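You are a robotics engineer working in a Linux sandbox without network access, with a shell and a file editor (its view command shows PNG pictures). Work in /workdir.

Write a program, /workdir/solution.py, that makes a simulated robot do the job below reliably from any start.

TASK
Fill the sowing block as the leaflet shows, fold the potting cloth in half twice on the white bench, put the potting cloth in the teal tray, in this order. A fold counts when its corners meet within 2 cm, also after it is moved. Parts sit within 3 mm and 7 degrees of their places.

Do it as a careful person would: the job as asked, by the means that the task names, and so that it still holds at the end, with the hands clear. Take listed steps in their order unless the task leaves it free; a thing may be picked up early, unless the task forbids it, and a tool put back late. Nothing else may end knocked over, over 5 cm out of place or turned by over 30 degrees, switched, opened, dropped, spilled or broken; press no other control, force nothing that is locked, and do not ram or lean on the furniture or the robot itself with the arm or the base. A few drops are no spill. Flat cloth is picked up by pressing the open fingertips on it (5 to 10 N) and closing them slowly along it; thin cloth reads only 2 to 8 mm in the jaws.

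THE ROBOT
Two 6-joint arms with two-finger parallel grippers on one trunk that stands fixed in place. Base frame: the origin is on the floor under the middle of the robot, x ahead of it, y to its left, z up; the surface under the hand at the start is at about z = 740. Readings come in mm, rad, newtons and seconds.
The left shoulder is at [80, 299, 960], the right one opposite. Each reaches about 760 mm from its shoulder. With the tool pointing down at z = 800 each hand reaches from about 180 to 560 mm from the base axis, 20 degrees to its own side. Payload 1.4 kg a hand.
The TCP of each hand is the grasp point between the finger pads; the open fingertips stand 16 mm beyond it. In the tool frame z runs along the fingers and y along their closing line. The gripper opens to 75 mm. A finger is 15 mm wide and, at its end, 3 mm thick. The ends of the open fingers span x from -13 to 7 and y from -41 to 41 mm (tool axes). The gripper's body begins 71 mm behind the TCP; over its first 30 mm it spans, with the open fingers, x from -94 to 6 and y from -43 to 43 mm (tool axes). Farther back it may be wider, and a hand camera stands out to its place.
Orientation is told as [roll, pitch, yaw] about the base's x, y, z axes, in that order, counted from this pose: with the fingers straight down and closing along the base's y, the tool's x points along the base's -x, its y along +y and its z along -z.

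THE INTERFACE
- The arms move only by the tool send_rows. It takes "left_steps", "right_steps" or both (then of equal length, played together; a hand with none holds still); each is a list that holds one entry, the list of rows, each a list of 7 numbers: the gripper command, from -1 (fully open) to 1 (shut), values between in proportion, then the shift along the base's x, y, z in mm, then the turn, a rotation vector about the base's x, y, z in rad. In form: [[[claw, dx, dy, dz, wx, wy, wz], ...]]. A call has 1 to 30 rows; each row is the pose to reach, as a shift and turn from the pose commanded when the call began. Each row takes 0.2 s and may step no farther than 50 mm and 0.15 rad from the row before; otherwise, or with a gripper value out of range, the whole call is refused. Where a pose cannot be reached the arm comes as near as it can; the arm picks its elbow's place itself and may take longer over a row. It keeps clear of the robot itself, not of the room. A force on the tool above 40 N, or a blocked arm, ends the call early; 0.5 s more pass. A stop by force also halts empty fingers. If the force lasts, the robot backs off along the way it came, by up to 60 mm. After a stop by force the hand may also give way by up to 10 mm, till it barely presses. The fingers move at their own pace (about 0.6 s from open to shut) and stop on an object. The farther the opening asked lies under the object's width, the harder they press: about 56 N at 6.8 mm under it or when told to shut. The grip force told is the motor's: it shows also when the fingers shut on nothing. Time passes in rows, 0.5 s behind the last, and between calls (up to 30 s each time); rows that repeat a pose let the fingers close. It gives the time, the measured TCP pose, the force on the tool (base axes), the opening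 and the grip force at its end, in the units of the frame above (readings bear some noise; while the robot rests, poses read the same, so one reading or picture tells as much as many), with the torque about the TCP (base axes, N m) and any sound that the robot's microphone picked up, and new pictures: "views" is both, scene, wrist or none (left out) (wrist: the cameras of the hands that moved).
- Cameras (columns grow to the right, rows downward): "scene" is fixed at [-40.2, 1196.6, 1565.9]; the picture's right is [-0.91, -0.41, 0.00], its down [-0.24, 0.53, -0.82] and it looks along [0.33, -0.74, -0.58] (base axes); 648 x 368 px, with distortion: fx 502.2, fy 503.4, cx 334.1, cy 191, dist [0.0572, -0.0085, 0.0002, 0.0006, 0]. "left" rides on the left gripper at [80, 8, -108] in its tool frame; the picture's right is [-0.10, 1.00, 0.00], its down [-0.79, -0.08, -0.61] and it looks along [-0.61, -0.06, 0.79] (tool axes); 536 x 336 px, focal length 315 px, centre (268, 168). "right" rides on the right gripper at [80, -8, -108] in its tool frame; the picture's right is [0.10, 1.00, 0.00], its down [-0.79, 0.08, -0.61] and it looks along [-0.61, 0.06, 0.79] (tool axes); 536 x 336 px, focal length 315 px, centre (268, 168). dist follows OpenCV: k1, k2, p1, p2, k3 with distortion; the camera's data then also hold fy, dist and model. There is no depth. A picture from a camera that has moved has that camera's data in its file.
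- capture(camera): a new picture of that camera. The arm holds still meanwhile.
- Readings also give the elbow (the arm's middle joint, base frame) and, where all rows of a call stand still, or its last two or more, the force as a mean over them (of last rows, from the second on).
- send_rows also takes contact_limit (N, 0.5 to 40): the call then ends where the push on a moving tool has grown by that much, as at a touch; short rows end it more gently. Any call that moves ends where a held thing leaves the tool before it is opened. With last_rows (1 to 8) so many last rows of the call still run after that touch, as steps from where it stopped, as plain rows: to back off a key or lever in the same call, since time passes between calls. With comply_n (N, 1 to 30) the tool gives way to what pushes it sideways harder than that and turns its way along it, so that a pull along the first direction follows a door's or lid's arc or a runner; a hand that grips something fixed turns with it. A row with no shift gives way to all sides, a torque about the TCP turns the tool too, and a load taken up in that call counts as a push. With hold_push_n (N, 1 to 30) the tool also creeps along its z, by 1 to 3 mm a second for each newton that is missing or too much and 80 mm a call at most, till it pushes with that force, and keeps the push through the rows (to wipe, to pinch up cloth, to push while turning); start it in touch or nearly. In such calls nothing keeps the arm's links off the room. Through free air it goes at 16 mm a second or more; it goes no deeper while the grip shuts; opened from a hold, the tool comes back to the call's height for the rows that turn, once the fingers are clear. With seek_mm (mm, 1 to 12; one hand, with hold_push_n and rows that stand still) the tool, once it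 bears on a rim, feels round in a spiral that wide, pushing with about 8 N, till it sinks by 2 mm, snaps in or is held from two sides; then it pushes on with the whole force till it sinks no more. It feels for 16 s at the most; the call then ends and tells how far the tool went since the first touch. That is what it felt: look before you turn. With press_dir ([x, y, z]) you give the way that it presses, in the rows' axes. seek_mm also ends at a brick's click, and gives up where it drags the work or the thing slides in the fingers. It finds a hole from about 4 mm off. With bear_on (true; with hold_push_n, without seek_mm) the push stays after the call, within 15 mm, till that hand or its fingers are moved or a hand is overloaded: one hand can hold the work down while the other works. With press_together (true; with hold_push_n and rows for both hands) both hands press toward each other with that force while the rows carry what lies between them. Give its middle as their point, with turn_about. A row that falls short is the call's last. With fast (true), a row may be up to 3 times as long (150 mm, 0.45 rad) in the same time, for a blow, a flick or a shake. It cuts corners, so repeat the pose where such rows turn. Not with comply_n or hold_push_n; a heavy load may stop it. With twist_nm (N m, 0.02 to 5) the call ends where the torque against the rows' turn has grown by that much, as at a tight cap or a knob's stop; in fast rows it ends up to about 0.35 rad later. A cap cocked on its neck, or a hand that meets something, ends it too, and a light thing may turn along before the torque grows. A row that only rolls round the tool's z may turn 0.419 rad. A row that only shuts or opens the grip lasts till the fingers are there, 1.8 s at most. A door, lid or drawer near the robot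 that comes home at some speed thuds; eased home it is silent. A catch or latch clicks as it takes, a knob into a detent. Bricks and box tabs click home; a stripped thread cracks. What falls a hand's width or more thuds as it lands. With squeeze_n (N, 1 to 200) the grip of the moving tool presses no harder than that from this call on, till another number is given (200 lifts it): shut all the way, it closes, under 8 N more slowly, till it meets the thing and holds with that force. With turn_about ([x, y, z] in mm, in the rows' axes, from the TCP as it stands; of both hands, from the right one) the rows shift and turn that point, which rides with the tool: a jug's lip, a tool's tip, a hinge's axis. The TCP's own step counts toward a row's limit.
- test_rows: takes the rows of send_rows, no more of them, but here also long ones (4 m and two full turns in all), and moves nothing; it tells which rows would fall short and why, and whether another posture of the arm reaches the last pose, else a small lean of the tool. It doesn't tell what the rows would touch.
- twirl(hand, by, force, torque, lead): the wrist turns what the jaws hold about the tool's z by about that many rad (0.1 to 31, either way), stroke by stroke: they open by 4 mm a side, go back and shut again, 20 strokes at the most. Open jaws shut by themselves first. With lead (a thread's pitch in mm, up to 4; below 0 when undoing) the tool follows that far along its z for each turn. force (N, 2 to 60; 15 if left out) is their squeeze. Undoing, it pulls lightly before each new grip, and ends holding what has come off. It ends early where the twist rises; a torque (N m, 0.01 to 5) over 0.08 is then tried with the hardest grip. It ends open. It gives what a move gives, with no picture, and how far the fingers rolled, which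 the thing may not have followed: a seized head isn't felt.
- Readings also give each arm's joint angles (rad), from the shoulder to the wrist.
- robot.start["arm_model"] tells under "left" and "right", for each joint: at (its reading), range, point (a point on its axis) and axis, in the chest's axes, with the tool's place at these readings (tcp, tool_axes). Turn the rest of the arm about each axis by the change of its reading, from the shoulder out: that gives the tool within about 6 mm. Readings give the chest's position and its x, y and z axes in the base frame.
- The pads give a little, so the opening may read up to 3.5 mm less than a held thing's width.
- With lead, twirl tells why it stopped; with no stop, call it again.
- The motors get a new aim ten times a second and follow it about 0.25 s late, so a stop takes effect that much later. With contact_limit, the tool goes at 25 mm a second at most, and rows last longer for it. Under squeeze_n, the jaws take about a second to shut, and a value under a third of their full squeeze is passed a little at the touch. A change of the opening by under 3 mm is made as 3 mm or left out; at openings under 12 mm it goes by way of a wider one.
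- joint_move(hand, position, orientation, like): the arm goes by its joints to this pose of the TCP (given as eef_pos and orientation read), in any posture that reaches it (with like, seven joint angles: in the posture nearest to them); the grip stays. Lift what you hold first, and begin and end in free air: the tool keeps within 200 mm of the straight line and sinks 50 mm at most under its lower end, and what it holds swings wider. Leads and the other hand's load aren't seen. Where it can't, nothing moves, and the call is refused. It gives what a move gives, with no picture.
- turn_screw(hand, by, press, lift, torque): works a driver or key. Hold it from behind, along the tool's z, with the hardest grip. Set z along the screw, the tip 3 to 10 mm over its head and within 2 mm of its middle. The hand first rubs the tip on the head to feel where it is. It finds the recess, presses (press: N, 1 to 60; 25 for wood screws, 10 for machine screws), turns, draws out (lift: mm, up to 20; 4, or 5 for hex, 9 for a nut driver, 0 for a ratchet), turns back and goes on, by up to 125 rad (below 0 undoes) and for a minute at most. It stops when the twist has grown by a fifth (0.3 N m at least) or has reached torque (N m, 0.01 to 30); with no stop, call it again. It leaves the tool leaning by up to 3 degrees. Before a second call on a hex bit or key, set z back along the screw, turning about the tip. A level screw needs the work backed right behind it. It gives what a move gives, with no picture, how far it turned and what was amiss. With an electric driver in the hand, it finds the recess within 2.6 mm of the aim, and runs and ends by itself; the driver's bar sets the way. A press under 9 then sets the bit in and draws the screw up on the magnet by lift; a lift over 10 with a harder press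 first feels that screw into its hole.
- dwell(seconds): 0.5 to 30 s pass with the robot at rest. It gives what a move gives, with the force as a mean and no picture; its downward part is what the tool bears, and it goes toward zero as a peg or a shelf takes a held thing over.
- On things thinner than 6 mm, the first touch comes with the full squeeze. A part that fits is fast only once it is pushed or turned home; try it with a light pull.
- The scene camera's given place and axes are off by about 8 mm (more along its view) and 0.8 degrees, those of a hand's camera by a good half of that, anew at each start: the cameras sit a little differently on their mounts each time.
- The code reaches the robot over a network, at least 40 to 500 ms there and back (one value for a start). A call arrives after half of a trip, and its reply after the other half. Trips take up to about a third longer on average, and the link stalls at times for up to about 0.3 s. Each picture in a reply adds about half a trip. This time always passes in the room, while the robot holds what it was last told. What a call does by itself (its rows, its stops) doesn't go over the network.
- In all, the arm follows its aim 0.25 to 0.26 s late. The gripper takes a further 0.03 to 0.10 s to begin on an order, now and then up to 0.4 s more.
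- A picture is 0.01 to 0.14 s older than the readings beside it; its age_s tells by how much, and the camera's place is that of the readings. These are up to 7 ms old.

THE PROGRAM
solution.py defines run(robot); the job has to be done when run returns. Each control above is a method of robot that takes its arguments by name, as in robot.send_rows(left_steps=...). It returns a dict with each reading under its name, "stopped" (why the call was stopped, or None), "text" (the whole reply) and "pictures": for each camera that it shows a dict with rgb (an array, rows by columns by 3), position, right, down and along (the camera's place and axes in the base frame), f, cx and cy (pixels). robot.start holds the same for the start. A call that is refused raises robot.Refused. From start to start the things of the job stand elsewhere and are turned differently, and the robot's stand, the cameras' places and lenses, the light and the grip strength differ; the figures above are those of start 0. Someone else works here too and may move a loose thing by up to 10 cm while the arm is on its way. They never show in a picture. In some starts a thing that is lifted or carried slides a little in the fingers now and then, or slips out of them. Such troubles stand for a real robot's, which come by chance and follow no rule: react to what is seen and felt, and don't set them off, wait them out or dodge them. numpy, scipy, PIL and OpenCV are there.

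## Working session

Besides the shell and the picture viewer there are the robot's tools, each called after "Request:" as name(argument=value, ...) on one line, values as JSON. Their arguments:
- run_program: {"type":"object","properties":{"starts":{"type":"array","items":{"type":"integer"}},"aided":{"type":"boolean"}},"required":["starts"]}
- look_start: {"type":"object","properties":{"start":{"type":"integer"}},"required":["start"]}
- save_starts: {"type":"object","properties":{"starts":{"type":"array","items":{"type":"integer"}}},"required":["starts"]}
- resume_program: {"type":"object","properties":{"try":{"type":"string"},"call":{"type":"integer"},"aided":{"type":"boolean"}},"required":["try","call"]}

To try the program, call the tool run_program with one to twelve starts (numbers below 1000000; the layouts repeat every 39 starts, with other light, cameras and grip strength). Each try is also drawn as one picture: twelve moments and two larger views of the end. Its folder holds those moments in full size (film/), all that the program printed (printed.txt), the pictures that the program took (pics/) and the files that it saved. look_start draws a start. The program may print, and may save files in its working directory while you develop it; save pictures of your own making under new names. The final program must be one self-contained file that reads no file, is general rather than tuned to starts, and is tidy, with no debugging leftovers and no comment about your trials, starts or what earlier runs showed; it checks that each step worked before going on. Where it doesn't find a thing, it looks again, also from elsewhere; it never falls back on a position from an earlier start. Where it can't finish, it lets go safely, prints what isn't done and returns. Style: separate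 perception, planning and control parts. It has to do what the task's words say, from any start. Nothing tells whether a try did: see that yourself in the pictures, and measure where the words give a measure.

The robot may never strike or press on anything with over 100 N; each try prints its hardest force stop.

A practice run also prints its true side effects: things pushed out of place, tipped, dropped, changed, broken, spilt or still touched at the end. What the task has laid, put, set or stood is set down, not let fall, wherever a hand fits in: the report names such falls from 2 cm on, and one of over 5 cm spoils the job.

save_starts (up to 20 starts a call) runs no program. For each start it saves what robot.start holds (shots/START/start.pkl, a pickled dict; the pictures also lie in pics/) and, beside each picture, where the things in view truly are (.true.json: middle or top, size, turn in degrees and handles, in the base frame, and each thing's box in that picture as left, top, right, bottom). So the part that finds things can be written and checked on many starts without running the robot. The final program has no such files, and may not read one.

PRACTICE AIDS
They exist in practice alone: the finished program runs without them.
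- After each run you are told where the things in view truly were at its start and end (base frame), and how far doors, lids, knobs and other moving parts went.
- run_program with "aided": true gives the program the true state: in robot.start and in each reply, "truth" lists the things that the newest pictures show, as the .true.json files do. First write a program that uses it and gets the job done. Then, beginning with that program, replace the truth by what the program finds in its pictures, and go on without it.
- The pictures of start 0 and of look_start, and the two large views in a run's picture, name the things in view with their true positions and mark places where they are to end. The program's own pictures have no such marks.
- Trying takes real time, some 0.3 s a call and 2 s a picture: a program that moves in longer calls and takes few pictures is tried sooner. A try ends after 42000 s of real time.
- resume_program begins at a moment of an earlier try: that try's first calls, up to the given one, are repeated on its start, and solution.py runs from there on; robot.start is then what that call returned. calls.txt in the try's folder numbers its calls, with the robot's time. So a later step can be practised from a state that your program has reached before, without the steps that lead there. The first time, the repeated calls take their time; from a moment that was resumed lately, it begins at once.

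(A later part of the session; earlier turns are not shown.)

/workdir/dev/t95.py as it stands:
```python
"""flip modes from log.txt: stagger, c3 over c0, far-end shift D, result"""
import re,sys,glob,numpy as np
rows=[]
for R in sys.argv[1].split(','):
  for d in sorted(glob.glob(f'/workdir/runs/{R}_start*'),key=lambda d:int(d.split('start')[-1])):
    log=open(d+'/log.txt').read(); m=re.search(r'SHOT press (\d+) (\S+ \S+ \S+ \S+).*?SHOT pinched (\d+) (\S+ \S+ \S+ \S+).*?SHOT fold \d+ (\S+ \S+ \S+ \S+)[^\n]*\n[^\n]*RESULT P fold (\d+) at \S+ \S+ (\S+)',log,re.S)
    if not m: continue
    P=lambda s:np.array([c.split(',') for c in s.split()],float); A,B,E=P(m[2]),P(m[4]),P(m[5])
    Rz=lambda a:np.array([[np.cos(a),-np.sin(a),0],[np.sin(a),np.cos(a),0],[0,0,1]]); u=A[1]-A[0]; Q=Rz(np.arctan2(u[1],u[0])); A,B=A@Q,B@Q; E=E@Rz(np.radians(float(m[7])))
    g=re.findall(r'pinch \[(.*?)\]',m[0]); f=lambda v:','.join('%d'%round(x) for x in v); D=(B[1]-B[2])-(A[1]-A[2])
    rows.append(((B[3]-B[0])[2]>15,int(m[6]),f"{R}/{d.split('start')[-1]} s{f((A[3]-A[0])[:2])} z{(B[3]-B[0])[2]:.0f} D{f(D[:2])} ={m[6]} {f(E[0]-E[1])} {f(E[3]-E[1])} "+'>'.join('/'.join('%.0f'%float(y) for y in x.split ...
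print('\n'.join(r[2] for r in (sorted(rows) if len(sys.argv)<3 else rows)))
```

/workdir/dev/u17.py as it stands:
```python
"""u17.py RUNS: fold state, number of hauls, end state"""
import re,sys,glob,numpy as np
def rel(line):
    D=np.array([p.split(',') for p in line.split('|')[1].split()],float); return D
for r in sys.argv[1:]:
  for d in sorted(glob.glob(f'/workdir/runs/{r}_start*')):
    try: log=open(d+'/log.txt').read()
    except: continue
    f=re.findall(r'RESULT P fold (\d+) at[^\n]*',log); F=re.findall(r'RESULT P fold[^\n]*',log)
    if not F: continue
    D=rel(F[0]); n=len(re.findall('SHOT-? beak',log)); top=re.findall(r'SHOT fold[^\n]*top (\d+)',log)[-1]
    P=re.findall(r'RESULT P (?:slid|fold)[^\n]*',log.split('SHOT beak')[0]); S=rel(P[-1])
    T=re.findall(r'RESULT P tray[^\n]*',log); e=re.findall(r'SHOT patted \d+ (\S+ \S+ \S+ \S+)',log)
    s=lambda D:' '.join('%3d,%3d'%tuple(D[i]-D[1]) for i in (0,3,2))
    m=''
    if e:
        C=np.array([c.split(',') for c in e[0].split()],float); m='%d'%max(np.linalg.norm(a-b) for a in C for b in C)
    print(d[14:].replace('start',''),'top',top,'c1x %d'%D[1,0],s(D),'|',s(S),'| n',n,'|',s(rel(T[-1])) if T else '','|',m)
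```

Request:
run_program(starts=[335,336,337,338,339,341,343,344,345,346,347,348], aided=true)

```text
start 335: the program ran to its end; ended at 1055 s after 648 calls; force stops 0; side effects: none; picture: runs/120_start335/film.png
truly, at the start (base frame, mm): sowing block middle [634.0, 317.0, 754.0], turned -136.0 degrees; red seed tube middle [496.0, 102.0, 769.0], turned 103.0 degrees; yellow seed tube middle [463.0, 477.0, 769.0], turned 175.0 degrees; blue seed tube middle [446.0, 114.0, 769.0], turned -31.0 degrees; green seed tube middle [361.0, 245.0, 769.0], turned -168.0 degrees; purple seed tube middle [336.0, 317.0, 769.0], turned -143.0 degrees; soil tamper middle [465.0, 384.0, 775.0], turned 179.0 degrees; dust blower middle [400.0, 183.0, 782.0], turned -84.0 degrees; leaf brush middle [358.0, 111.0, 781.0], turned 102.0 degrees; dropper bottle middle [421.0, 236.0, 780.0], turned -96.0 degrees; seedling dibber middle [405.0, 337.0, 784.0], turned 12.0 degrees; potting cloth middle [574.0, -100.0, 741.0], its own corners [[385.0, 53.0, 742.0], [412.0, -270.0, 741.0], [754.0, -247.0, 741.0], [727.0, 76.0, 741.0]], 100% lying open; white bench top [648.0, -50.0, 740.0], turned -90.0 degrees; teal tray top [640.0, -448.0, 744.0], turned -96.0 degrees
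truly, at the end (base frame, mm): sowing block middle [634.0, 317.0, 754.0], turned -136.0 degrees; red seed tube middle [728.0, 365.0, 779.0], turned -154.0 degrees; yellow seed tube middle [692.0, 330.0, 779.0], turned 165.0 degrees; blue seed tube middle [656.0, 295.0, 779.0], turned -5.0 degrees; green seed tube middle [619.0, 260.0, 779.0], turned -131.0 degrees; purple seed tube middle [582.0, 223.0, 779.0], turned -154.0 degrees; soil tamper middle [686.0, 409.0, 785.0], turned -173.0 degrees; dust blower middle [651.0, 373.0, 792.0], turned -138.0 degrees; leaf brush middle [612.0, 338.0, 791.0], turned 158.0 degrees; dropper bottle middle [578.0, 303.0, 790.0], turned -65.0 degrees; seedling dibber middle [539.0, 267.0, 794.0], turned -18.0 degrees; potting cloth middle [638.0, -448.0, 749.0], its own corners [[572.0, -356.0, 758.0], [573.0, -364.0, 745.0], [572.0, -360.0, 747.0], [579.0, -354.0, 757.0]], 27% lying open; white bench top [648.0, -50.0, 740.0], turned -90.0 degrees; teal tray top [640.0, -448.0, 744.0], turned -96.0 degrees; teal tray middle [640.0, -448.0, 752.0], turned -96.0 degrees
Done: the block is filled, and the cloth lies in the tray, folded twice.

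start 336: the program ran to its end; ended at 1203 s after 653 calls; force stops 0; side effects: none; picture: runs/120_start336/film.png
truly, at the start (base frame, mm): sowing block middle [531.0, 337.0, 754.0], turned 89.0 degrees; red seed tube middle [292.0, 436.0, 769.0], turned -5.0 degrees; yellow seed tube middle [302.0, 247.0, 769.0], turned 6.0 degrees; blue seed tube middle [244.0, 325.0, 769.0], turned 100.0 degrees; green seed tube middle [263.0, 201.0, 769.0], turned 68.0 degrees; purple seed tube middle [203.0, 183.0, 769.0], turned 146.0 degrees; soil tamper middle [293.0, 506.0, 775.0], turned 29.0 degrees; dust blower middle [425.0, 269.0, 782.0], turned 150.0 degrees; leaf brush middle [318.0, 153.0, 781.0], turned -35.0 degrees; dropper bottle middle [373.0, 473.0, 780.0], turned -4.0 degrees; seedling dibber middle [408.0, 413.0, 784.0], turned 153.0 degrees; potting cloth middle [425.0, -42.0, 741.0], its own corners [[247.0, 124.0, 742.0], [252.0, -200.0, 741.0], [595.0, -201.0, 741.0], [590.0, 123.0, 741.0]], 100% lying open; white bench top [498.0, 0.0, 740.0], turned -90.0 degrees; teal tray top [399.0, -340.0, 744.0], turned -90.0 degrees; teal tray middle [399.0, -340.0, 752.0], turned -90.0 degrees
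truly, at the end (base frame, mm): sowing block middle [531.0, 337.0, 754.0], turned 89.0 degrees; red seed tube middle [499.0, 236.0, 779.0], turned -74.0 degrees; yellow seed tube middle [501.0, 286.0, 779.0], turned -43.0 degrees; blue seed tube middle [501.0, 337.0, 779.0], turned 38.0 degrees; green seed tube middle [503.0, 389.0, 779.0], turned -164.0 degrees; purple seed tube middle [504.0, 440.0, 779.0], turned -138.0 degrees; soil tamper middle [559.0, 234.0, 785.0], turned -40.0 degrees; dust blower middle [560.0, 286.0, 792.0], turned 153.0 degrees; leaf brush middle [560.0, 335.0, 791.0], turned 68.0 degrees; dropper bottle middle [562.0, 386.0, 790.0], turned -83.0 degrees; seedling dibber middle [562.0, 438.0, 794.0], turned 151.0 degrees; potting cloth middle [395.0, -339.0, 749.0], its own corners [[301.0, -274.0, 757.0], [311.0, -277.0, 745.0], [308.0, -273.0, 747.0], [311.0, -268.0, 757.0]], 27% lying open; white bench top [498.0, 0.0, 740.0], turned -90.0 degrees; teal tray top [399.0, -340.0, 744.0], turned -90.0 degrees; teal tray middle [399.0, -340.0, 752.0], turned -90.0 degrees
Done: the block is filled, and the cloth lies in the tray, folded twice.

start 337: the program ran to its end; ended at 1483 s after 708 calls; force stops 0; side effects: none; picture: runs/120_start337/film.png
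truly, at the start (base frame, mm): sowing block middle [549.0, 258.0, 754.0], turned -95.0 degrees; red seed tube middle [414.0, 220.0, 769.0], turned 160.0 degrees; yellow seed tube middle [340.0, 160.0, 769.0], turned -169.0 degrees; blue seed tube middle [234.0, 140.0, 769.0], turned -175.0 degrees; green seed tube middle [315.0, 351.0, 769.0], turned -44.0 degrees; purple seed tube middle [436.0, 353.0, 769.0], turned 176.0 degrees; soil tamper middle [378.0, 347.0, 775.0], turned -42.0 degrees; dust blower middle [493.0, 487.0, 782.0], turned -101.0 degrees; leaf brush middle [234.0, 203.0, 781.0], turned -132.0 degrees; dropper bottle middle [348.0, 209.0, 780.0], turned 173.0 degrees; seedling dibber middle [294.0, 126.0, 784.0], turned -138.0 degrees; potting cloth middle [478.0, -99.0, 741.0], its own corners [[302.0, 69.0, 742.0], [303.0, -255.0, 741.0], [646.0, -260.0, 741.0], [644.0, 64.0, 741.0]], 100% lying open; white bench top [548.0, -50.0, 740.0], turned -90.0 degrees; teal tray top [503.0, -412.0, 744.0], turned -76.0 degrees
truly, at the end (base frame, mm): potting cloth middle [506.0, -405.0, 749.0], its own corners [[412.0, -341.0, 758.0], [418.0, -345.0, 745.0], [416.0, -342.0, 747.0], [420.0, -338.0, 756.0]], 26% lying open; teal tray top [503.0, -412.0, 744.0], turned -76.0 degrees; teal tray middle [503.0, -412.0, 752.0], turned -76.0 degrees
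Done: the block is filled, and the cloth lies in the tray, folded twice.

start 338: the program ran to its end; ended at 1334 s after 831 calls; force stops 0; side effects: none; picture: runs/120_start338/film.png
truly, at the start (base frame, mm): sowing block middle [670.0, 392.0, 754.0], turned -77.0 degrees; red seed tube middle [422.0, 353.0, 769.0], turned 99.0 degrees; yellow seed tube middle [535.0, 335.0, 769.0], turned -48.0 degrees; blue seed tube middle [477.0, 586.0, 769.0], turned 129.0 degrees; green seed tube middle [358.0, 495.0, 769.0], turned -179.0 degrees; purple seed tube middle [336.0, 143.0, 769.0], turned -19.0 degrees; soil tamper middle [442.0, 436.0, 775.0], turned -124.0 degrees; dust blower middle [525.0, 467.0, 782.0], turned -64.0 degrees; leaf brush middle [401.0, 277.0, 781.0], turned 61.0 degrees; dropper bottle middle [413.0, 550.0, 780.0], turned 178.0 degrees; seedling dibber middle [473.0, 296.0, 784.0], turned -129.0 degrees; potting cloth middle [560.0, 10.0, 741.0], its own corners [[373.0, 165.0, 742.0], [396.0, -158.0, 741.0], [739.0, -139.0, 741.0], [715.0, 184.0, 741.0]], 100% lying open; white bench top [648.0, 50.0, 740.0], turned -90.0 degrees; teal tray top [475.0, -295.0, 744.0], turned -91.0 degrees; teal tray middle [475.0, -295.0, 752.0], turned -91.0 degrees
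truly, at the end (base frame, mm): sowing block middle [670.0, 392.0, 754.0], turned -77.0 degrees; red seed tube middle [678.0, 498.0, 779.0], turned 99.0 degrees; yellow seed tube middle [689.0, 448.0, 779.0], turned -9.0 degrees; blue seed tube middle [698.0, 398.0, 779.0], turned 123.0 degrees; green seed tube middle [711.0, 349.0, 779.0], turned 153.0 degrees; purple seed tube middle [722.0, 298.0, 779.0], turned 30.0 degrees; soil tamper middle [619.0, 485.0, 785.0], turned -115.0 degrees; dust blower middle [630.0, 435.0, 792.0], turned -70.0 degrees; leaf brush middle [640.0, 385.0, 791.0], turned 83.0 degrees; dropper bottle middle [652.0, 336.0, 790.0], turned 146.0 degrees; seedling dibber middle [663.0, 286.0, 794.0], turned -130.0 degrees; potting cloth middle [473.0, -290.0, 749.0], its own corners [[388.0, -233.0, 758.0], [399.0, -204.0, 745.0], [398.0, -203.0, 747.0], [408.0, -206.0, 757.0]], 28% lying open; white bench top [648.0, 50.0, 740.0], turned -90.0 degrees; teal tray top [475.0, -295.0, 744.0], turned -91.0 degrees; teal tray middle [475.0, -295.0, 752.0], turned -91.0 degrees
Done: the block is filled, and the cloth lies in the tray, folded twice.

start 339: the program ran to its end; ended at 1388 s after 669 calls; force stops 0; side effects: none; picture: runs/120_start339/film.png
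truly, at the start (base frame, mm): sowing block middle [557.0, 412.0, 754.0], turned 93.0 degrees; red seed tube middle [377.0, 284.0, 769.0], turned -89.0 degrees; yellow seed tube middle [403.0, 365.0, 769.0], turned 11.0 degrees; blue seed tube middle [375.0, 538.0, 769.0], turned -178.0 degrees; green seed tube middle [289.0, 324.0, 769.0], turned 100.0 degrees; purple seed tube middle [571.0, 218.0, 769.0], turned -6.0 degrees; soil tamper middle [444.0, 559.0, 775.0], turned 8.0 degrees; dust blower middle [279.0, 478.0, 782.0], turned -90.0 degrees; leaf brush middle [443.0, 290.0, 781.0], turned -110.0 degrees; dropper bottle middle [368.0, 417.0, 780.0], turned -166.0 degrees; seedling dibber middle [308.0, 231.0, 784.0], turned -82.0 degrees; potting cloth middle [402.0, 34.0, 741.0], its own corners [[220.0, 195.0, 742.0], [233.0, -128.0, 741.0], [576.0, -120.0, 741.0], [562.0, 203.0, 741.0]], 100% lying open; white bench top [548.0, 50.0, 740.0], turned -90.0 degrees; teal tray top [436.0, -298.0, 744.0], turned -105.0 degrees; teal tray middle [436.0, -298.0, 752.0], turned -105.0 degrees
truly, at the end (base frame, mm): sowing block middle [557.0, 412.0, 754.0], turned 93.0 degrees; yellow seed tube middle [531.0, 358.0, 779.0], turned -42.0 degrees; purple seed tube middle [523.0, 512.0, 779.0], turned 28.0 degrees; soil tamper middle [594.0, 311.0, 785.0], turned -65.0 degrees; dust blower middle [590.0, 362.0, 792.0], turned -142.0 degrees; leaf brush middle [586.0, 413.0, 791.0], turned -44.0 degrees; dropper bottle middle [585.0, 464.0, 790.0], turned -120.0 degrees; seedling dibber middle [581.0, 515.0, 794.0], turned -15.0 degrees; potting cloth middle [425.0, -300.0, 749.0], its own corners [[356.0, -211.0, 759.0], [357.0, -217.0, 745.0], [356.0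, -213.0, 747.0], [369.0, -208.0, 756.0]], 27% lying open; white bench top [548.0, 50.0, 740.0], turned -90.0 degrees; teal tray top [436.0, -298.0, 744.0], turned -105.0 degrees; teal tray middle [436.0, -298.0, 752.0], turned -105.0 degrees
Done: the block is filled, and the cloth lies in the tray, folded twice.

start 341: the program ran to its end; ended at 1265 s after 625 calls; force stops 0; side effects: none; picture: runs/120_start341/film.png
truly, at the start (base frame, mm): sowing block middle [637.0, 342.0, 754.0], turned 97.0 degrees; red seed tube middle [397.0, 334.0, 769.0], turned -167.0 degrees; yellow seed tube middle [481.0, 250.0, 769.0], turned -12.0 degrees; blue seed tube middle [505.0, 405.0, 769.0], turned -85.0 degrees; green seed tube middle [359.0, 245.0, 769.0], turned 8.0 degrees; purple seed tube middle [490.0, 174.0, 769.0], turned 57.0 degrees; soil tamper middle [513.0, 461.0, 775.0], turned -177.0 degrees; dust blower middle [489.0, 547.0, 782.0], turned -145.0 degrees; leaf brush middle [295.0, 200.0, 781.0], turned -11.0 degrees; dropper bottle middle [313.0, 475.0, 780.0], turned 128.0 degrees; seedling dibber middle [335.0, 401.0, 784.0], turned -1.0 degrees; potting cloth middle [460.0, -25.0, 741.0], its own corners [[270.0, 127.0, 742.0], [299.0, -195.0, 741.0], [641.0, -171.0, 741.0], [612.0, 151.0, 741.0]], 100% lying open; white bench top [598.0, 0.0, 740.0], turned -90.0 degrees; teal tray top [571.0, -371.0, 744.0], turned -63.0 degrees
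truly, at the end (base frame, mm): sowing block middle [637.0, 342.0, 754.0], turned 97.0 degrees; yellow seed tube middle [614.0, 288.0, 779.0], turned 3.0 degrees; blue seed tube middle [608.0, 338.0, 779.0], turned -94.0 degrees; green seed tube middle [602.0, 389.0, 779.0], turned 27.0 degrees; purple seed tube middle [596.0, 439.0, 779.0], turned 89.0 degrees; leaf brush middle [667.0, 346.0, 791.0], turned 56.0 degrees; dropper bottle middle [661.0, 396.0, 790.0], turned 83.0 degrees; seedling dibber middle [655.0, 447.0, 794.0], turned -37.0 degrees; potting cloth middle [574.0, -372.0, 750.0], its own corners [[464.0, -343.0, 759.0], [474.0, -343.0, 745.0], [471.0, -338.0, 747.0], [470.0, -335.0, 757.0]], 27% lying open; white bench top [598.0, 0.0, 740.0], turned -90.0 degrees; teal tray top [571.0, -371.0, 744.0], turned -63.0 degrees; teal tray middle [571.0, -371.0, 752.0], turned -63.0 degrees
Done: the block is filled, and the cloth lies in the tray, folded twice.

start 343: the program ran to its end; ended at 1190 s after 689 calls; force stops 0; side effects: none; picture: runs/120_start343/film.png
truly, at the start (base frame, mm): sowing block middle [596.0, 343.0, 754.0], turned 101.0 degrees; red seed tube middle [472.0, 524.0, 769.0], turned 47.0 degrees; yellow seed tube middle [306.0, 419.0, 769.0], turned -1.0 degrees; blue seed tube middle [308.0, 194.0, 769.0], turned -108.0 degrees; green seed tube middle [474.0, 291.0, 769.0], turned -165.0 degrees; purple seed tube middle [376.0, 411.0, 769.0], turned -29.0 degrees; soil tamper middle [438.0, 395.0, 775.0], turned 122.0 degrees; dust blower middle [404.0, 498.0, 782.0], turned 6.0 degrees; leaf brush middle [399.0, 334.0, 781.0], turned 62.0 degrees; dropper bottle middle [406.0, 238.0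, 780.0], turned -133.0 degrees; seedling dibber middle [347.0, 274.0, 784.0], turned -96.0 degrees; potting cloth middle [504.0, -36.0, 741.0], its own corners [[322.0, 125.0, 742.0], [335.0, -198.0, 741.0], [677.0, -191.0, 741.0], [664.0, 132.0, 741.0]], 100% lying open; white bench top [598.0, 0.0, 740.0], turned -90.0 degrees; teal tray top [477.0, -388.0, 744.0], turned -67.0 degrees
truly, at the end (base frame, mm): sowing block middle [596.0, 343.0, 754.0], turned 101.0 degrees; red seed tube middle [586.0, 237.0, 779.0], turned -8.0 degrees; yellow seed tube middle [576.0, 287.0, 779.0], turned -97.0 degrees; blue seed tube middle [567.0, 337.0, 779.0], turned -79.0 degrees; green seed tube middle [558.0, 388.0, 779.0], turned -154.0 degrees; purple seed tube middle [548.0, 438.0, 779.0], turned -2.0 degrees; soil tamper middle [645.0, 248.0, 785.0], turned 100.0 degrees; dust blower middle [634.0, 299.0, 792.0], turned -24.0 degrees; leaf brush middle [625.0, 349.0, 791.0], turned 62.0 degrees; dropper bottle middle [617.0, 399.0, 790.0], turned -103.0 degrees; seedling dibber middle [605.0, 449.0, 794.0], turned -76.0 degrees; potting cloth middle [466.0, -386.0, 749.0], its own corners [[360.0, -356.0, 759.0], [362.0, -360.0, 745.0], [358.0, -357.0, 747.0], [359.0, -354.0, 757.0]], 27% lying open; white bench top [598.0, 0.0, 740.0], turned -90.0 degrees; teal tray top [477.0, -388.0, 744.0], turned -67.0 degrees; teal tray middle [477.0, -388.0, 752.0], turned -67.0 degrees
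Done: the block is filled, and the cloth lies in the tray, folded twice.

start 344: the program ran to its end; ended at 1104 s after 645 calls; force stops 0; side effects: none; picture: runs/120_start344/film.png
truly, at the start (base frame, mm): sowing block middle [576.0, 399.0, 754.0], turned -86.0 degrees; red seed tube middle [435.0, 478.0, 769.0], turned 51.0 degrees; yellow seed tube middle [441.0, 312.0, 769.0], turned -67.0 degrees; blue seed tube middle [466.0, 382.0, 769.0], turned -130.0 degrees; green seed tube middle [589.0, 213.0, 769.0], turned -178.0 degrees; purple seed tube middle [359.0, 183.0, 769.0], turned 157.0 degrees; soil tamper middle [312.0, 345.0, 775.0], turned -56.0 degrees; dust blower middle [350.0, 254.0, 782.0], turned -99.0 degrees; leaf brush middle [474.0, 194.0, 781.0], turned 16.0 degrees; dropper bottle middle [364.0, 441.0, 780.0], turned -143.0 degrees; seedling dibber middle [312.0, 403.0, 784.0], turned -117.0 degrees; potting cloth middle [510.0, -30.0, 741.0], its own corners [[328.0, 131.0, 742.0], [341.0, -192.0, 741.0], [683.0, -185.0, 741.0], [670.0, 138.0, 741.0]], 100% lying open; white bench top [598.0, 0.0, 740.0], turned -90.0 degrees; teal tray top [563.0, -353.0, 744.0], turned -95.0 degrees
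truly, at the end (base frame, mm): sowing block middle [576.0, 399.0, 754.0], turned -86.0 degrees; red seed tube middle [599.0, 504.0, 779.0], turned 96.0 degrees; yellow seed tube middle [603.0, 453.0, 779.0], turned -13.0 degrees; blue seed tube middle [607.0, 401.0, 779.0], turned -131.0 degrees; green seed tube middle [611.0, 351.0, 779.0], turned -163.0 degrees; purple seed tube middle [615.0, 300.0, 779.0], turned 178.0 degrees; soil tamper middle [538.0, 499.0, 785.0], turned -53.0 degrees; dust blower middle [542.0, 448.0, 792.0], turned -74.0 degrees; leaf brush middle [546.0, 397.0, 791.0], turned 112.0 degrees; dropper bottle middle [551.0, 346.0, 790.0], turned -93.0 degrees; seedling dibber middle [554.0, 295.0, 794.0], turned -149.0 degrees; potting cloth middle [559.0, -352.0, 749.0], its own corners [[477.0, -271.0, 759.0], [486.0, -275.0, 745.0], [483.0, -271.0, 747.0], [486.0, -270.0, 756.0]], 27% lying open; white bench top [598.0, 0.0, 740.0], turned -90.0 degrees; teal tray top [563.0, -353.0, 744.0], turned -95.0 degrees; teal tray middle [563.0, -353.0, 752.0], turned -95.0 degrees
Done: the block is filled, and the cloth lies in the tray, folded twice.

start 345: the program ran to its end; ended at 1275 s after 673 calls; force stops 0; side effects: none; picture: runs/120_start345/film.png
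truly, at the start (base frame, mm): sowing block middle [576.0, 253.0, 754.0], turned -86.0 degrees; red seed tube middle [324.0, 252.0, 769.0], turned -116.0 degrees; yellow seed tube middle [380.0, 285.0, 769.0], turned -172.0 degrees; blue seed tube middle [505.0, 445.0, 769.0], turned 38.0 degrees; green seed tube middle [308.0, 136.0, 769.0], turned -43.0 degrees; purple seed tube middle [375.0, 171.0, 769.0], turned -159.0 degrees; soil tamper middle [225.0, 285.0, 775.0], turned 83.0 degrees; dust blower middle [436.0, 163.0, 782.0], turned -144.0 degrees; leaf brush middle [348.0, 477.0, 781.0], turned -149.0 degrees; dropper bottle middle [447.0, 285.0, 780.0], turned 69.0 degrees; seedling dibber middle [282.0, 446.0, 784.0], turned -59.0 degrees; potting cloth middle [468.0, -97.0, 741.0], its own corners [[287.0, 65.0, 742.0], [298.0, -258.0, 741.0], [641.0, -253.0, 741.0], [630.0, 71.0, 741.0]], 100% lying open; white bench top [548.0, -50.0, 740.0], turned -90.0 degrees; teal tray top [389.0, -402.0, 744.0], turned -95.0 degrees; teal tray middle [389.0, -402.0, 752.0], turned -95.0 degrees
truly, at the end (base frame, mm): sowing block middle [576.0, 253.0, 754.0], turned -86.0 degrees; leaf brush middle [547.0, 251.0, 791.0], turned 113.0 degrees; dropper bottle middle [550.0, 199.0, 790.0], turned 0.0 degrees; potting cloth middle [381.0, -401.0, 749.0], its own corners [[297.0, -325.0, 758.0], [301.0, -330.0, 745.0], [299.0, -325.0, 747.0], [304.0, -323.0, 757.0]], 26% lying open; white bench top [548.0, -50.0, 740.0], turned -90.0 degrees; teal tray top [389.0, -402.0, 744.0], turned -95.0 degrees; teal tray middle [389.0, -402.0, 752.0], turned -95.0 degrees; black point tile middle [251.0, 856.0, 766.0], turned -90.0 degrees
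Done: the block is filled, and the cloth lies in the tray, folded twice.

start 346: the program ran to its end; ended at 1240 s after 647 calls; force stops 0; side effects: none; picture: runs/120_start346/film.png
truly, at the start (base frame, mm): sowing block middle [552.0, 298.0, 754.0], turned -108.0 degrees; red seed tube middle [350.0, 113.0, 769.0], turned -55.0 degrees; yellow seed tube middle [346.0, 356.0, 769.0], turned 138.0 degrees; blue seed tube middle [270.0, 115.0, 769.0], turned 20.0 degrees; green seed tube middle [519.0, 120.0, 769.0], turned 120.0 degrees; purple seed tube middle [293.0, 182.0, 769.0], turned 92.0 degrees; soil tamper middle [260.0, 335.0, 775.0], turned 61.0 degrees; dust blower middle [286.0, 239.0, 782.0], turned 53.0 degrees; leaf brush middle [413.0, 127.0, 781.0], turned -17.0 degrees; dropper bottle middle [405.0, 400.0, 780.0], turned 161.0 degrees; seedling dibber middle [260.0, 394.0, 784.0], turned -57.0 degrees; potting cloth middle [470.0, -95.0, 741.0], its own corners [[288.0, 67.0, 742.0], [300.0, -257.0, 741.0], [643.0, -250.0, 741.0], [631.0, 73.0, 741.0]], 100% lying open; white bench top [548.0, -50.0, 740.0], turned -90.0 degrees; teal tray top [488.0, -444.0, 744.0], turned -73.0 degrees; sowing leaflet middle [771.0, 245.0, 873.0], turned -90.0 degrees
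truly, at the end (base frame, mm): sowing block middle [552.0, 298.0, 754.0], turned -108.0 degrees; red seed tube middle [612.0, 385.0, 779.0], turned -32.0 degrees; yellow seed tube middle [597.0, 338.0, 779.0], turned 161.0 degrees; soil tamper middle [555.0, 403.0, 785.0], turned -17.0 degrees; dust blower middle [541.0, 355.0, 792.0], turned 114.0 degrees; potting cloth middle [498.0, -441.0, 749.0], its own corners [[404.0, -380.0, 758.0], [408.0, -384.0, 745.0], [406.0, -379.0, 747.0], [411.0, -373.0, 756.0]], 27% lying open; teal tray top [488.0, -444.0, 744.0], turned -73.0 degrees; teal tray middle [488.0, -444.0, 752.0], turned -73.0 degrees
Done: the block is filled, and the cloth lies in the tray, folded twice.

start 347: the program ran to its end; ended at 1032 s after 626 calls; force stops 0; side effects: none; picture: runs/120_start347/film.png
truly, at the start (base frame, mm): sowing block middle [615.0, 282.0, 754.0], turned -87.0 degrees; red seed tube middle [407.0, 166.0, 769.0], turned -108.0 degrees; yellow seed tube middle [448.0, 335.0, 769.0], turned 117.0 degrees; blue seed tube middle [468.0, 280.0, 769.0], turned -165.0 degrees; green seed tube middle [422.0, 436.0, 769.0], turned -95.0 degrees; purple seed tube middle [387.0, 318.0, 769.0], turned -21.0 degrees; soil tamper middle [352.0, 211.0, 775.0], turned 78.0 degrees; dust blower middle [475.0, 445.0, 782.0], turned 37.0 degrees; leaf brush middle [506.0, 138.0, 781.0], turned 80.0 degrees; dropper bottle middle [452.0, 113.0, 780.0], turned 25.0 degrees; seedling dibber middle [455.0, 224.0, 784.0], turned 104.0 degrees; potting cloth middle [503.0, -106.0, 741.0], its own corners [[317.0, 51.0, 742.0], [338.0, -272.0, 741.0], [680.0, -256.0, 741.0], [659.0, 67.0, 741.0]], 100%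 lying open; white bench top [648.0, -50.0, 740.0], turned -90.0 degrees; teal tray top [642.0, -395.0, 744.0], turned -97.0 degrees; black point tile middle [351.0, 856.0, 766.0], turned -90.0 degrees; price rail middle [420.0, 940.0, 753.0], turned -90.0 degrees
truly, at the end (base frame, mm): sowing block middle [615.0, 282.0, 754.0], turned -87.0 degrees; red seed tube middle [640.0, 384.0, 779.0], turned -87.0 degrees; yellow seed tube middle [644.0, 335.0, 779.0], turned 116.0 degrees; blue seed tube middle [646.0, 283.0, 779.0], turned -164.0 degrees; green seed tube middle [649.0, 232.0, 779.0], turned -102.0 degrees; purple seed tube middle [652.0, 182.0, 779.0], turned -45.0 degrees; soil tamper middle [580.0, 382.0, 785.0], turned 115.0 degrees; dust blower middle [583.0, 330.0, 792.0], turned 21.0 degrees; leaf brush middle [586.0, 280.0, 791.0], turned 38.0 degrees; dropper bottle middle [589.0, 228.0, 790.0], turned -46.0 degrees; seedling dibber middle [591.0, 179.0, 794.0], turned 102.0 degrees; potting cloth middle [635.0, -394.0, 749.0], its own corners [[561.0, -307.0, 757.0], [561.0, -314.0, 745.0], [560.0, -312.0, 747.0], [570.0, -306.0, 757.0]], 26% lying open; white bench top [648.0, -50.0, 740.0], turned -90.0 degrees; teal tray top [642.0, -395.0, 744.0], turned -97.0 degrees
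Done: the block is filled, and the cloth lies in the tray, folded twice.

start 348: the program ran to its end; ended at 1210 s after 683 calls; force stops 0; side effects: none; picture: runs/120_start348/film.png
truly, at the start (base frame, mm): sowing block middle [524.0, 271.0, 754.0], turned -84.0 degrees; red seed tube middle [383.0, 399.0, 769.0], turned -159.0 degrees; yellow seed tube middle [320.0, 288.0, 769.0], turned 5.0 degrees; blue seed tube middle [409.0, 105.0, 769.0], turned -79.0 degrees; green seed tube middle [193.0, 143.0, 769.0], turned 104.0 degrees; purple seed tube middle [233.0, 201.0, 769.0], turned 11.0 degrees; soil tamper middle [316.0, 351.0, 775.0], turned -52.0 degrees; dust blower middle [383.0, 463.0, 782.0], turned -12.0 degrees; leaf brush middle [327.0, 168.0, 781.0], turned 36.0 degrees; dropper bottle middle [381.0, 204.0, 780.0], turned 161.0 degrees; seedling dibber middle [255.0, 285.0, 784.0], turned -66.0 degrees; potting cloth middle [371.0, -94.0, 741.0], its own corners [[182.0, 59.0, 742.0], [209.0, -263.0, 741.0], [551.0, -241.0, 741.0], [524.0, 82.0, 741.0]], 100% lying open; white bench top [498.0, -50.0, 740.0], turned -90.0 degrees; sowing leaflet middle [720.0, 267.0, 873.0], turned -87.0 degrees
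truly, at the end (base frame, mm): sowing block middle [524.0, 271.0, 754.0], turned -84.0 degrees; red seed tube middle [544.0, 376.0, 779.0], turned -115.0 degrees; yellow seed tube middle [549.0, 326.0, 779.0], turned 111.0 degrees; green seed tube middle [559.0, 223.0, 779.0], turned 54.0 degrees; potting cloth middle [331.0, -422.0, 749.0], its own corners [[228.0, -385.0, 758.0], [238.0, -372.0, 745.0], [235.0, -368.0, 747.0], [235.0, -368.0, 757.0]], 27% lying open; white bench top [498.0, -50.0, 740.0], turned -90.0 degrees; teal tray top [344.0, -428.0, 744.0], turned -83.0 degrees; teal tray middle [344.0, -428.0, 752.0], turned -83.0 degrees
Done: the block is filled, and the cloth lies in the tray, folded twice.
```

```bash
cd /workdir/dev && python3 u17.py 120; python3 t95.py 120 x; python3 u12.py 120
```

```text
120_335 top 24 c1x 68   2,  4   9, -3   2,  4 |   3,  3   9, -3   3,  4 | n 1 |   6,  2   9, -4   4,  1 | 16
120_336 top 26 c1x 65   7,  3  10, -2   3,  2 |   3,  9   9, -1   3,  3 | n 1 |   4,  9   9,  0   4,  3 | 15
120_337 top 34 c1x 72   1,  2   4, -4   3,  2 |   2,  1   5, -5   4,  1 | n 2 |   3,  5   6, -3   3,  2 | 14
120_338 top 33 c1x 75  -3, -3   0, -8   0,  2 |  -4, -2   1, -9   1,  2 | n 4 | -30,  8  -2, -9   1,  1 | 33
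120_339 top 31 c1x 69   6, -2  12,-12   5,  2 |   6, -1  12,-11   4,  3 | n 1 |   6,  2  11,-10   5,  2 | 18
120_341 top 42 c1x 67   5,  5   8,  0   5,  1 |   2,  9   8,  0   4,  2 | n 1 |   1,  9   7,  0   6,  0 | 17
120_343 top 27 c1x 71   3,-10   3,  1   3,  3 |   0, -6   3,  1   2,  3 | n 2 |   3,  0   7,  0   4,  3 | 14
120_344 top 25 c1x 73  -1,  3   3, -1   3,  4 |  -1,  5   3, -1   4,  3 | n 1 |   3,  8   5,  1   4,  2 | 17
120_345 top 29 c1x 73  -1,  2   3, -4   4,  2 |  -3,  4   3, -2   3,  4 | n 2 |   5,  4   6, -3   5,  2 | 14
120_346 top 27 c1x 71   1, -1   6, -4   4,  2 |  -1,  0   7, -4   4,  2 | n 1 |   1,  3  10, -3   5,  3 | 15
120_347 top 37 c1x 69   1, -2   7, -8   2,  2 |   0, -1   6, -7   1,  2 | n 1 |   6,  1  10, -8   3,  1 | 17
120_348 top 31 c1x 71   6, -6   7, -5   3,  2 | -17, 11   1,  1   3,  2 | n 1 | -10, 12   5,  2   6,  1 | 21
120/335 s4,-5 z2 D0,1 =16 2,3,14 9,-4,12 6/8
120/336 s6,-2 z5 D1,-1 =15 6,3,13 10,-2,11 4/9
120/337 s4,-4 z6 D0,0 =13 1,2,13 4,-4,11 6/4
120/338 s4,-5 z4 D3,1 =14 -3,-3,12 1,-8,12 6/10
120/339 s6,-3 z5 D0,0 =20 6,-2,13 12,-11,11 5/4
120/341 s5,-3 z5 D1,1 =15 5,5,13 8,0,11 6/5
120/343 s5,-5 z4 D0,0 =20 3,-10,17 3,1,13 4/3
120/344 s5,-3 z5 D1,1 =14 0,3,14 3,-2,12 7/5
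120/345 s4,-4 z2 D0,0 =14 -1,2,13 2,-4,13 5/4
120/346 s6,-4 z4 D-1,1 =14 1,-2,14 7,-4,11 5/4
120/347 s5,-4 z3 D1,-1 =16 1,-2,12 7,-8,12 6/8
120/348 s4,-4 z3 D0,0 =16 6,-5,14 7,-4,12 4/6Traceback (most recent call last):
  File "/workdir/dev/u12.py", line 10, in <module>
    zp=[tips(int(m.group(1)))[:,2].min()-740 for m in re.finditer(r'SHOT press (\d+)',log)]
        ~~~~^^^^^^^^^^^^^^^^^
  File "/workdir/dev/u12.py", line 9, in tips
    g=L[n][2]['right_finger_gap']/2; P=apply(tool(n),grid_of([-5.2,5.9],[-g-2.4,-g,g,g+2.4],[16])); return P
      ~~~~~~~^^^^^^^^^^^^^^^^^^^^
KeyError: 'right_finger_gap'
```

```bash
cd /workdir && wc -l src/*; cat dev/build.sh; cat dev/y1.py
```

```text
   157 src/00_head.py
   158 src/10_things.py
    90 src/12_parts.py
   324 src/20_see.py
   114 src/25_seeparts.py
   100 src/28_seecloth.py
   135 src/40_plan.py
   174 src/44_grasps.py
   491 src/46_folds.py
   174 src/60_control.py
    78 src/64_press.py
   224 src/70_survey.py
   204 src/74_fill.py
   101 src/76_watch.py
   219 src/78_fold.py
    21 src/90_run.py
  2764 total
#!/bin/bash
# build.sh [experiment.py] : dev build with recorder;  build.sh final : tidy build
cd /workdir
if [ "$1" = final ]; then cat src/*.py | grep -v '# DEV$' > solution.py; else
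cat src/*.py dev/devhead.py > dev/lib.py
if [ -n "$1" ]; then (cd dev; cat lib.py cals.py "$@") > solution.py; else cat dev/lib.py dev/devrun.py > solution.py; fi; fi
python3 -m py_compile solution.py
ints=lambda a:' '.join('%d'%round(v) if v==v else '-' for v in np.ravel(a))
_run=run
def run(robot):
    global SHOT
    LIMIT[0]=3500; robot=Recorder(robot); T=robot.T; box=[]; init=Folding.__init__
    def keep(s,w): init(s,w); box.append(s)
    Folding.__init__=keep
    def shot(tag):
        F=box[0]; W=F.workplace; n=_CLOCK[0]
        if tag=='start': pickle.dump(dict(start=robot.start,block=W.block,rigs={a.side:(a.rig.errors,a.rig.mount) for a in W.body.arms}),open('cal.pkl','wb'))
        if 'potting cloth' not in T: return say('SHOT-',tag,n,'g',W.left.gap,W.right.gap)
        if tag in('setback','fold','patted'): robot.capture(camera='scene')
        t=T['potting cloth']; C=np.array(t['own_corners'])
        say('SHOT',tag,n,' '.join('%d,%d,%d'%tuple(c-[0,0,740]) for c in C),'top',int(t['top_z']-740),'g',W.left.gap,W.right.gap)
        if tag in('start','slid','fold','tray'):
            c=F.cloth; D=apply(np.linalg.inv(c.frame),C)[:,:2]; kind={Cloth.OPEN:'O',Cloth.STRIP:'S',Cloth.PACKET:'P'}[c.outline]
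            d=lambda i,j:np.linalg.norm(C[i]-C[j]); sp=0 if kind=='O' else max(d(0,3),d(1,2)) if kind=='S' else max(d(i,j) for i in range(4) for j in range(4))
            say('RESULT',kind,tag,round(sp),'at',ints(place_of(c.frame)/[1,1,DEG]),'|',' '.join('%d,%d'%tuple(np.round(p)) for p in D)); say('OFFS',kind,' | '.join(map(ints,c.offsets.reshape(4,5))))
    SHOT=shot; _run(robot); say('END')
```

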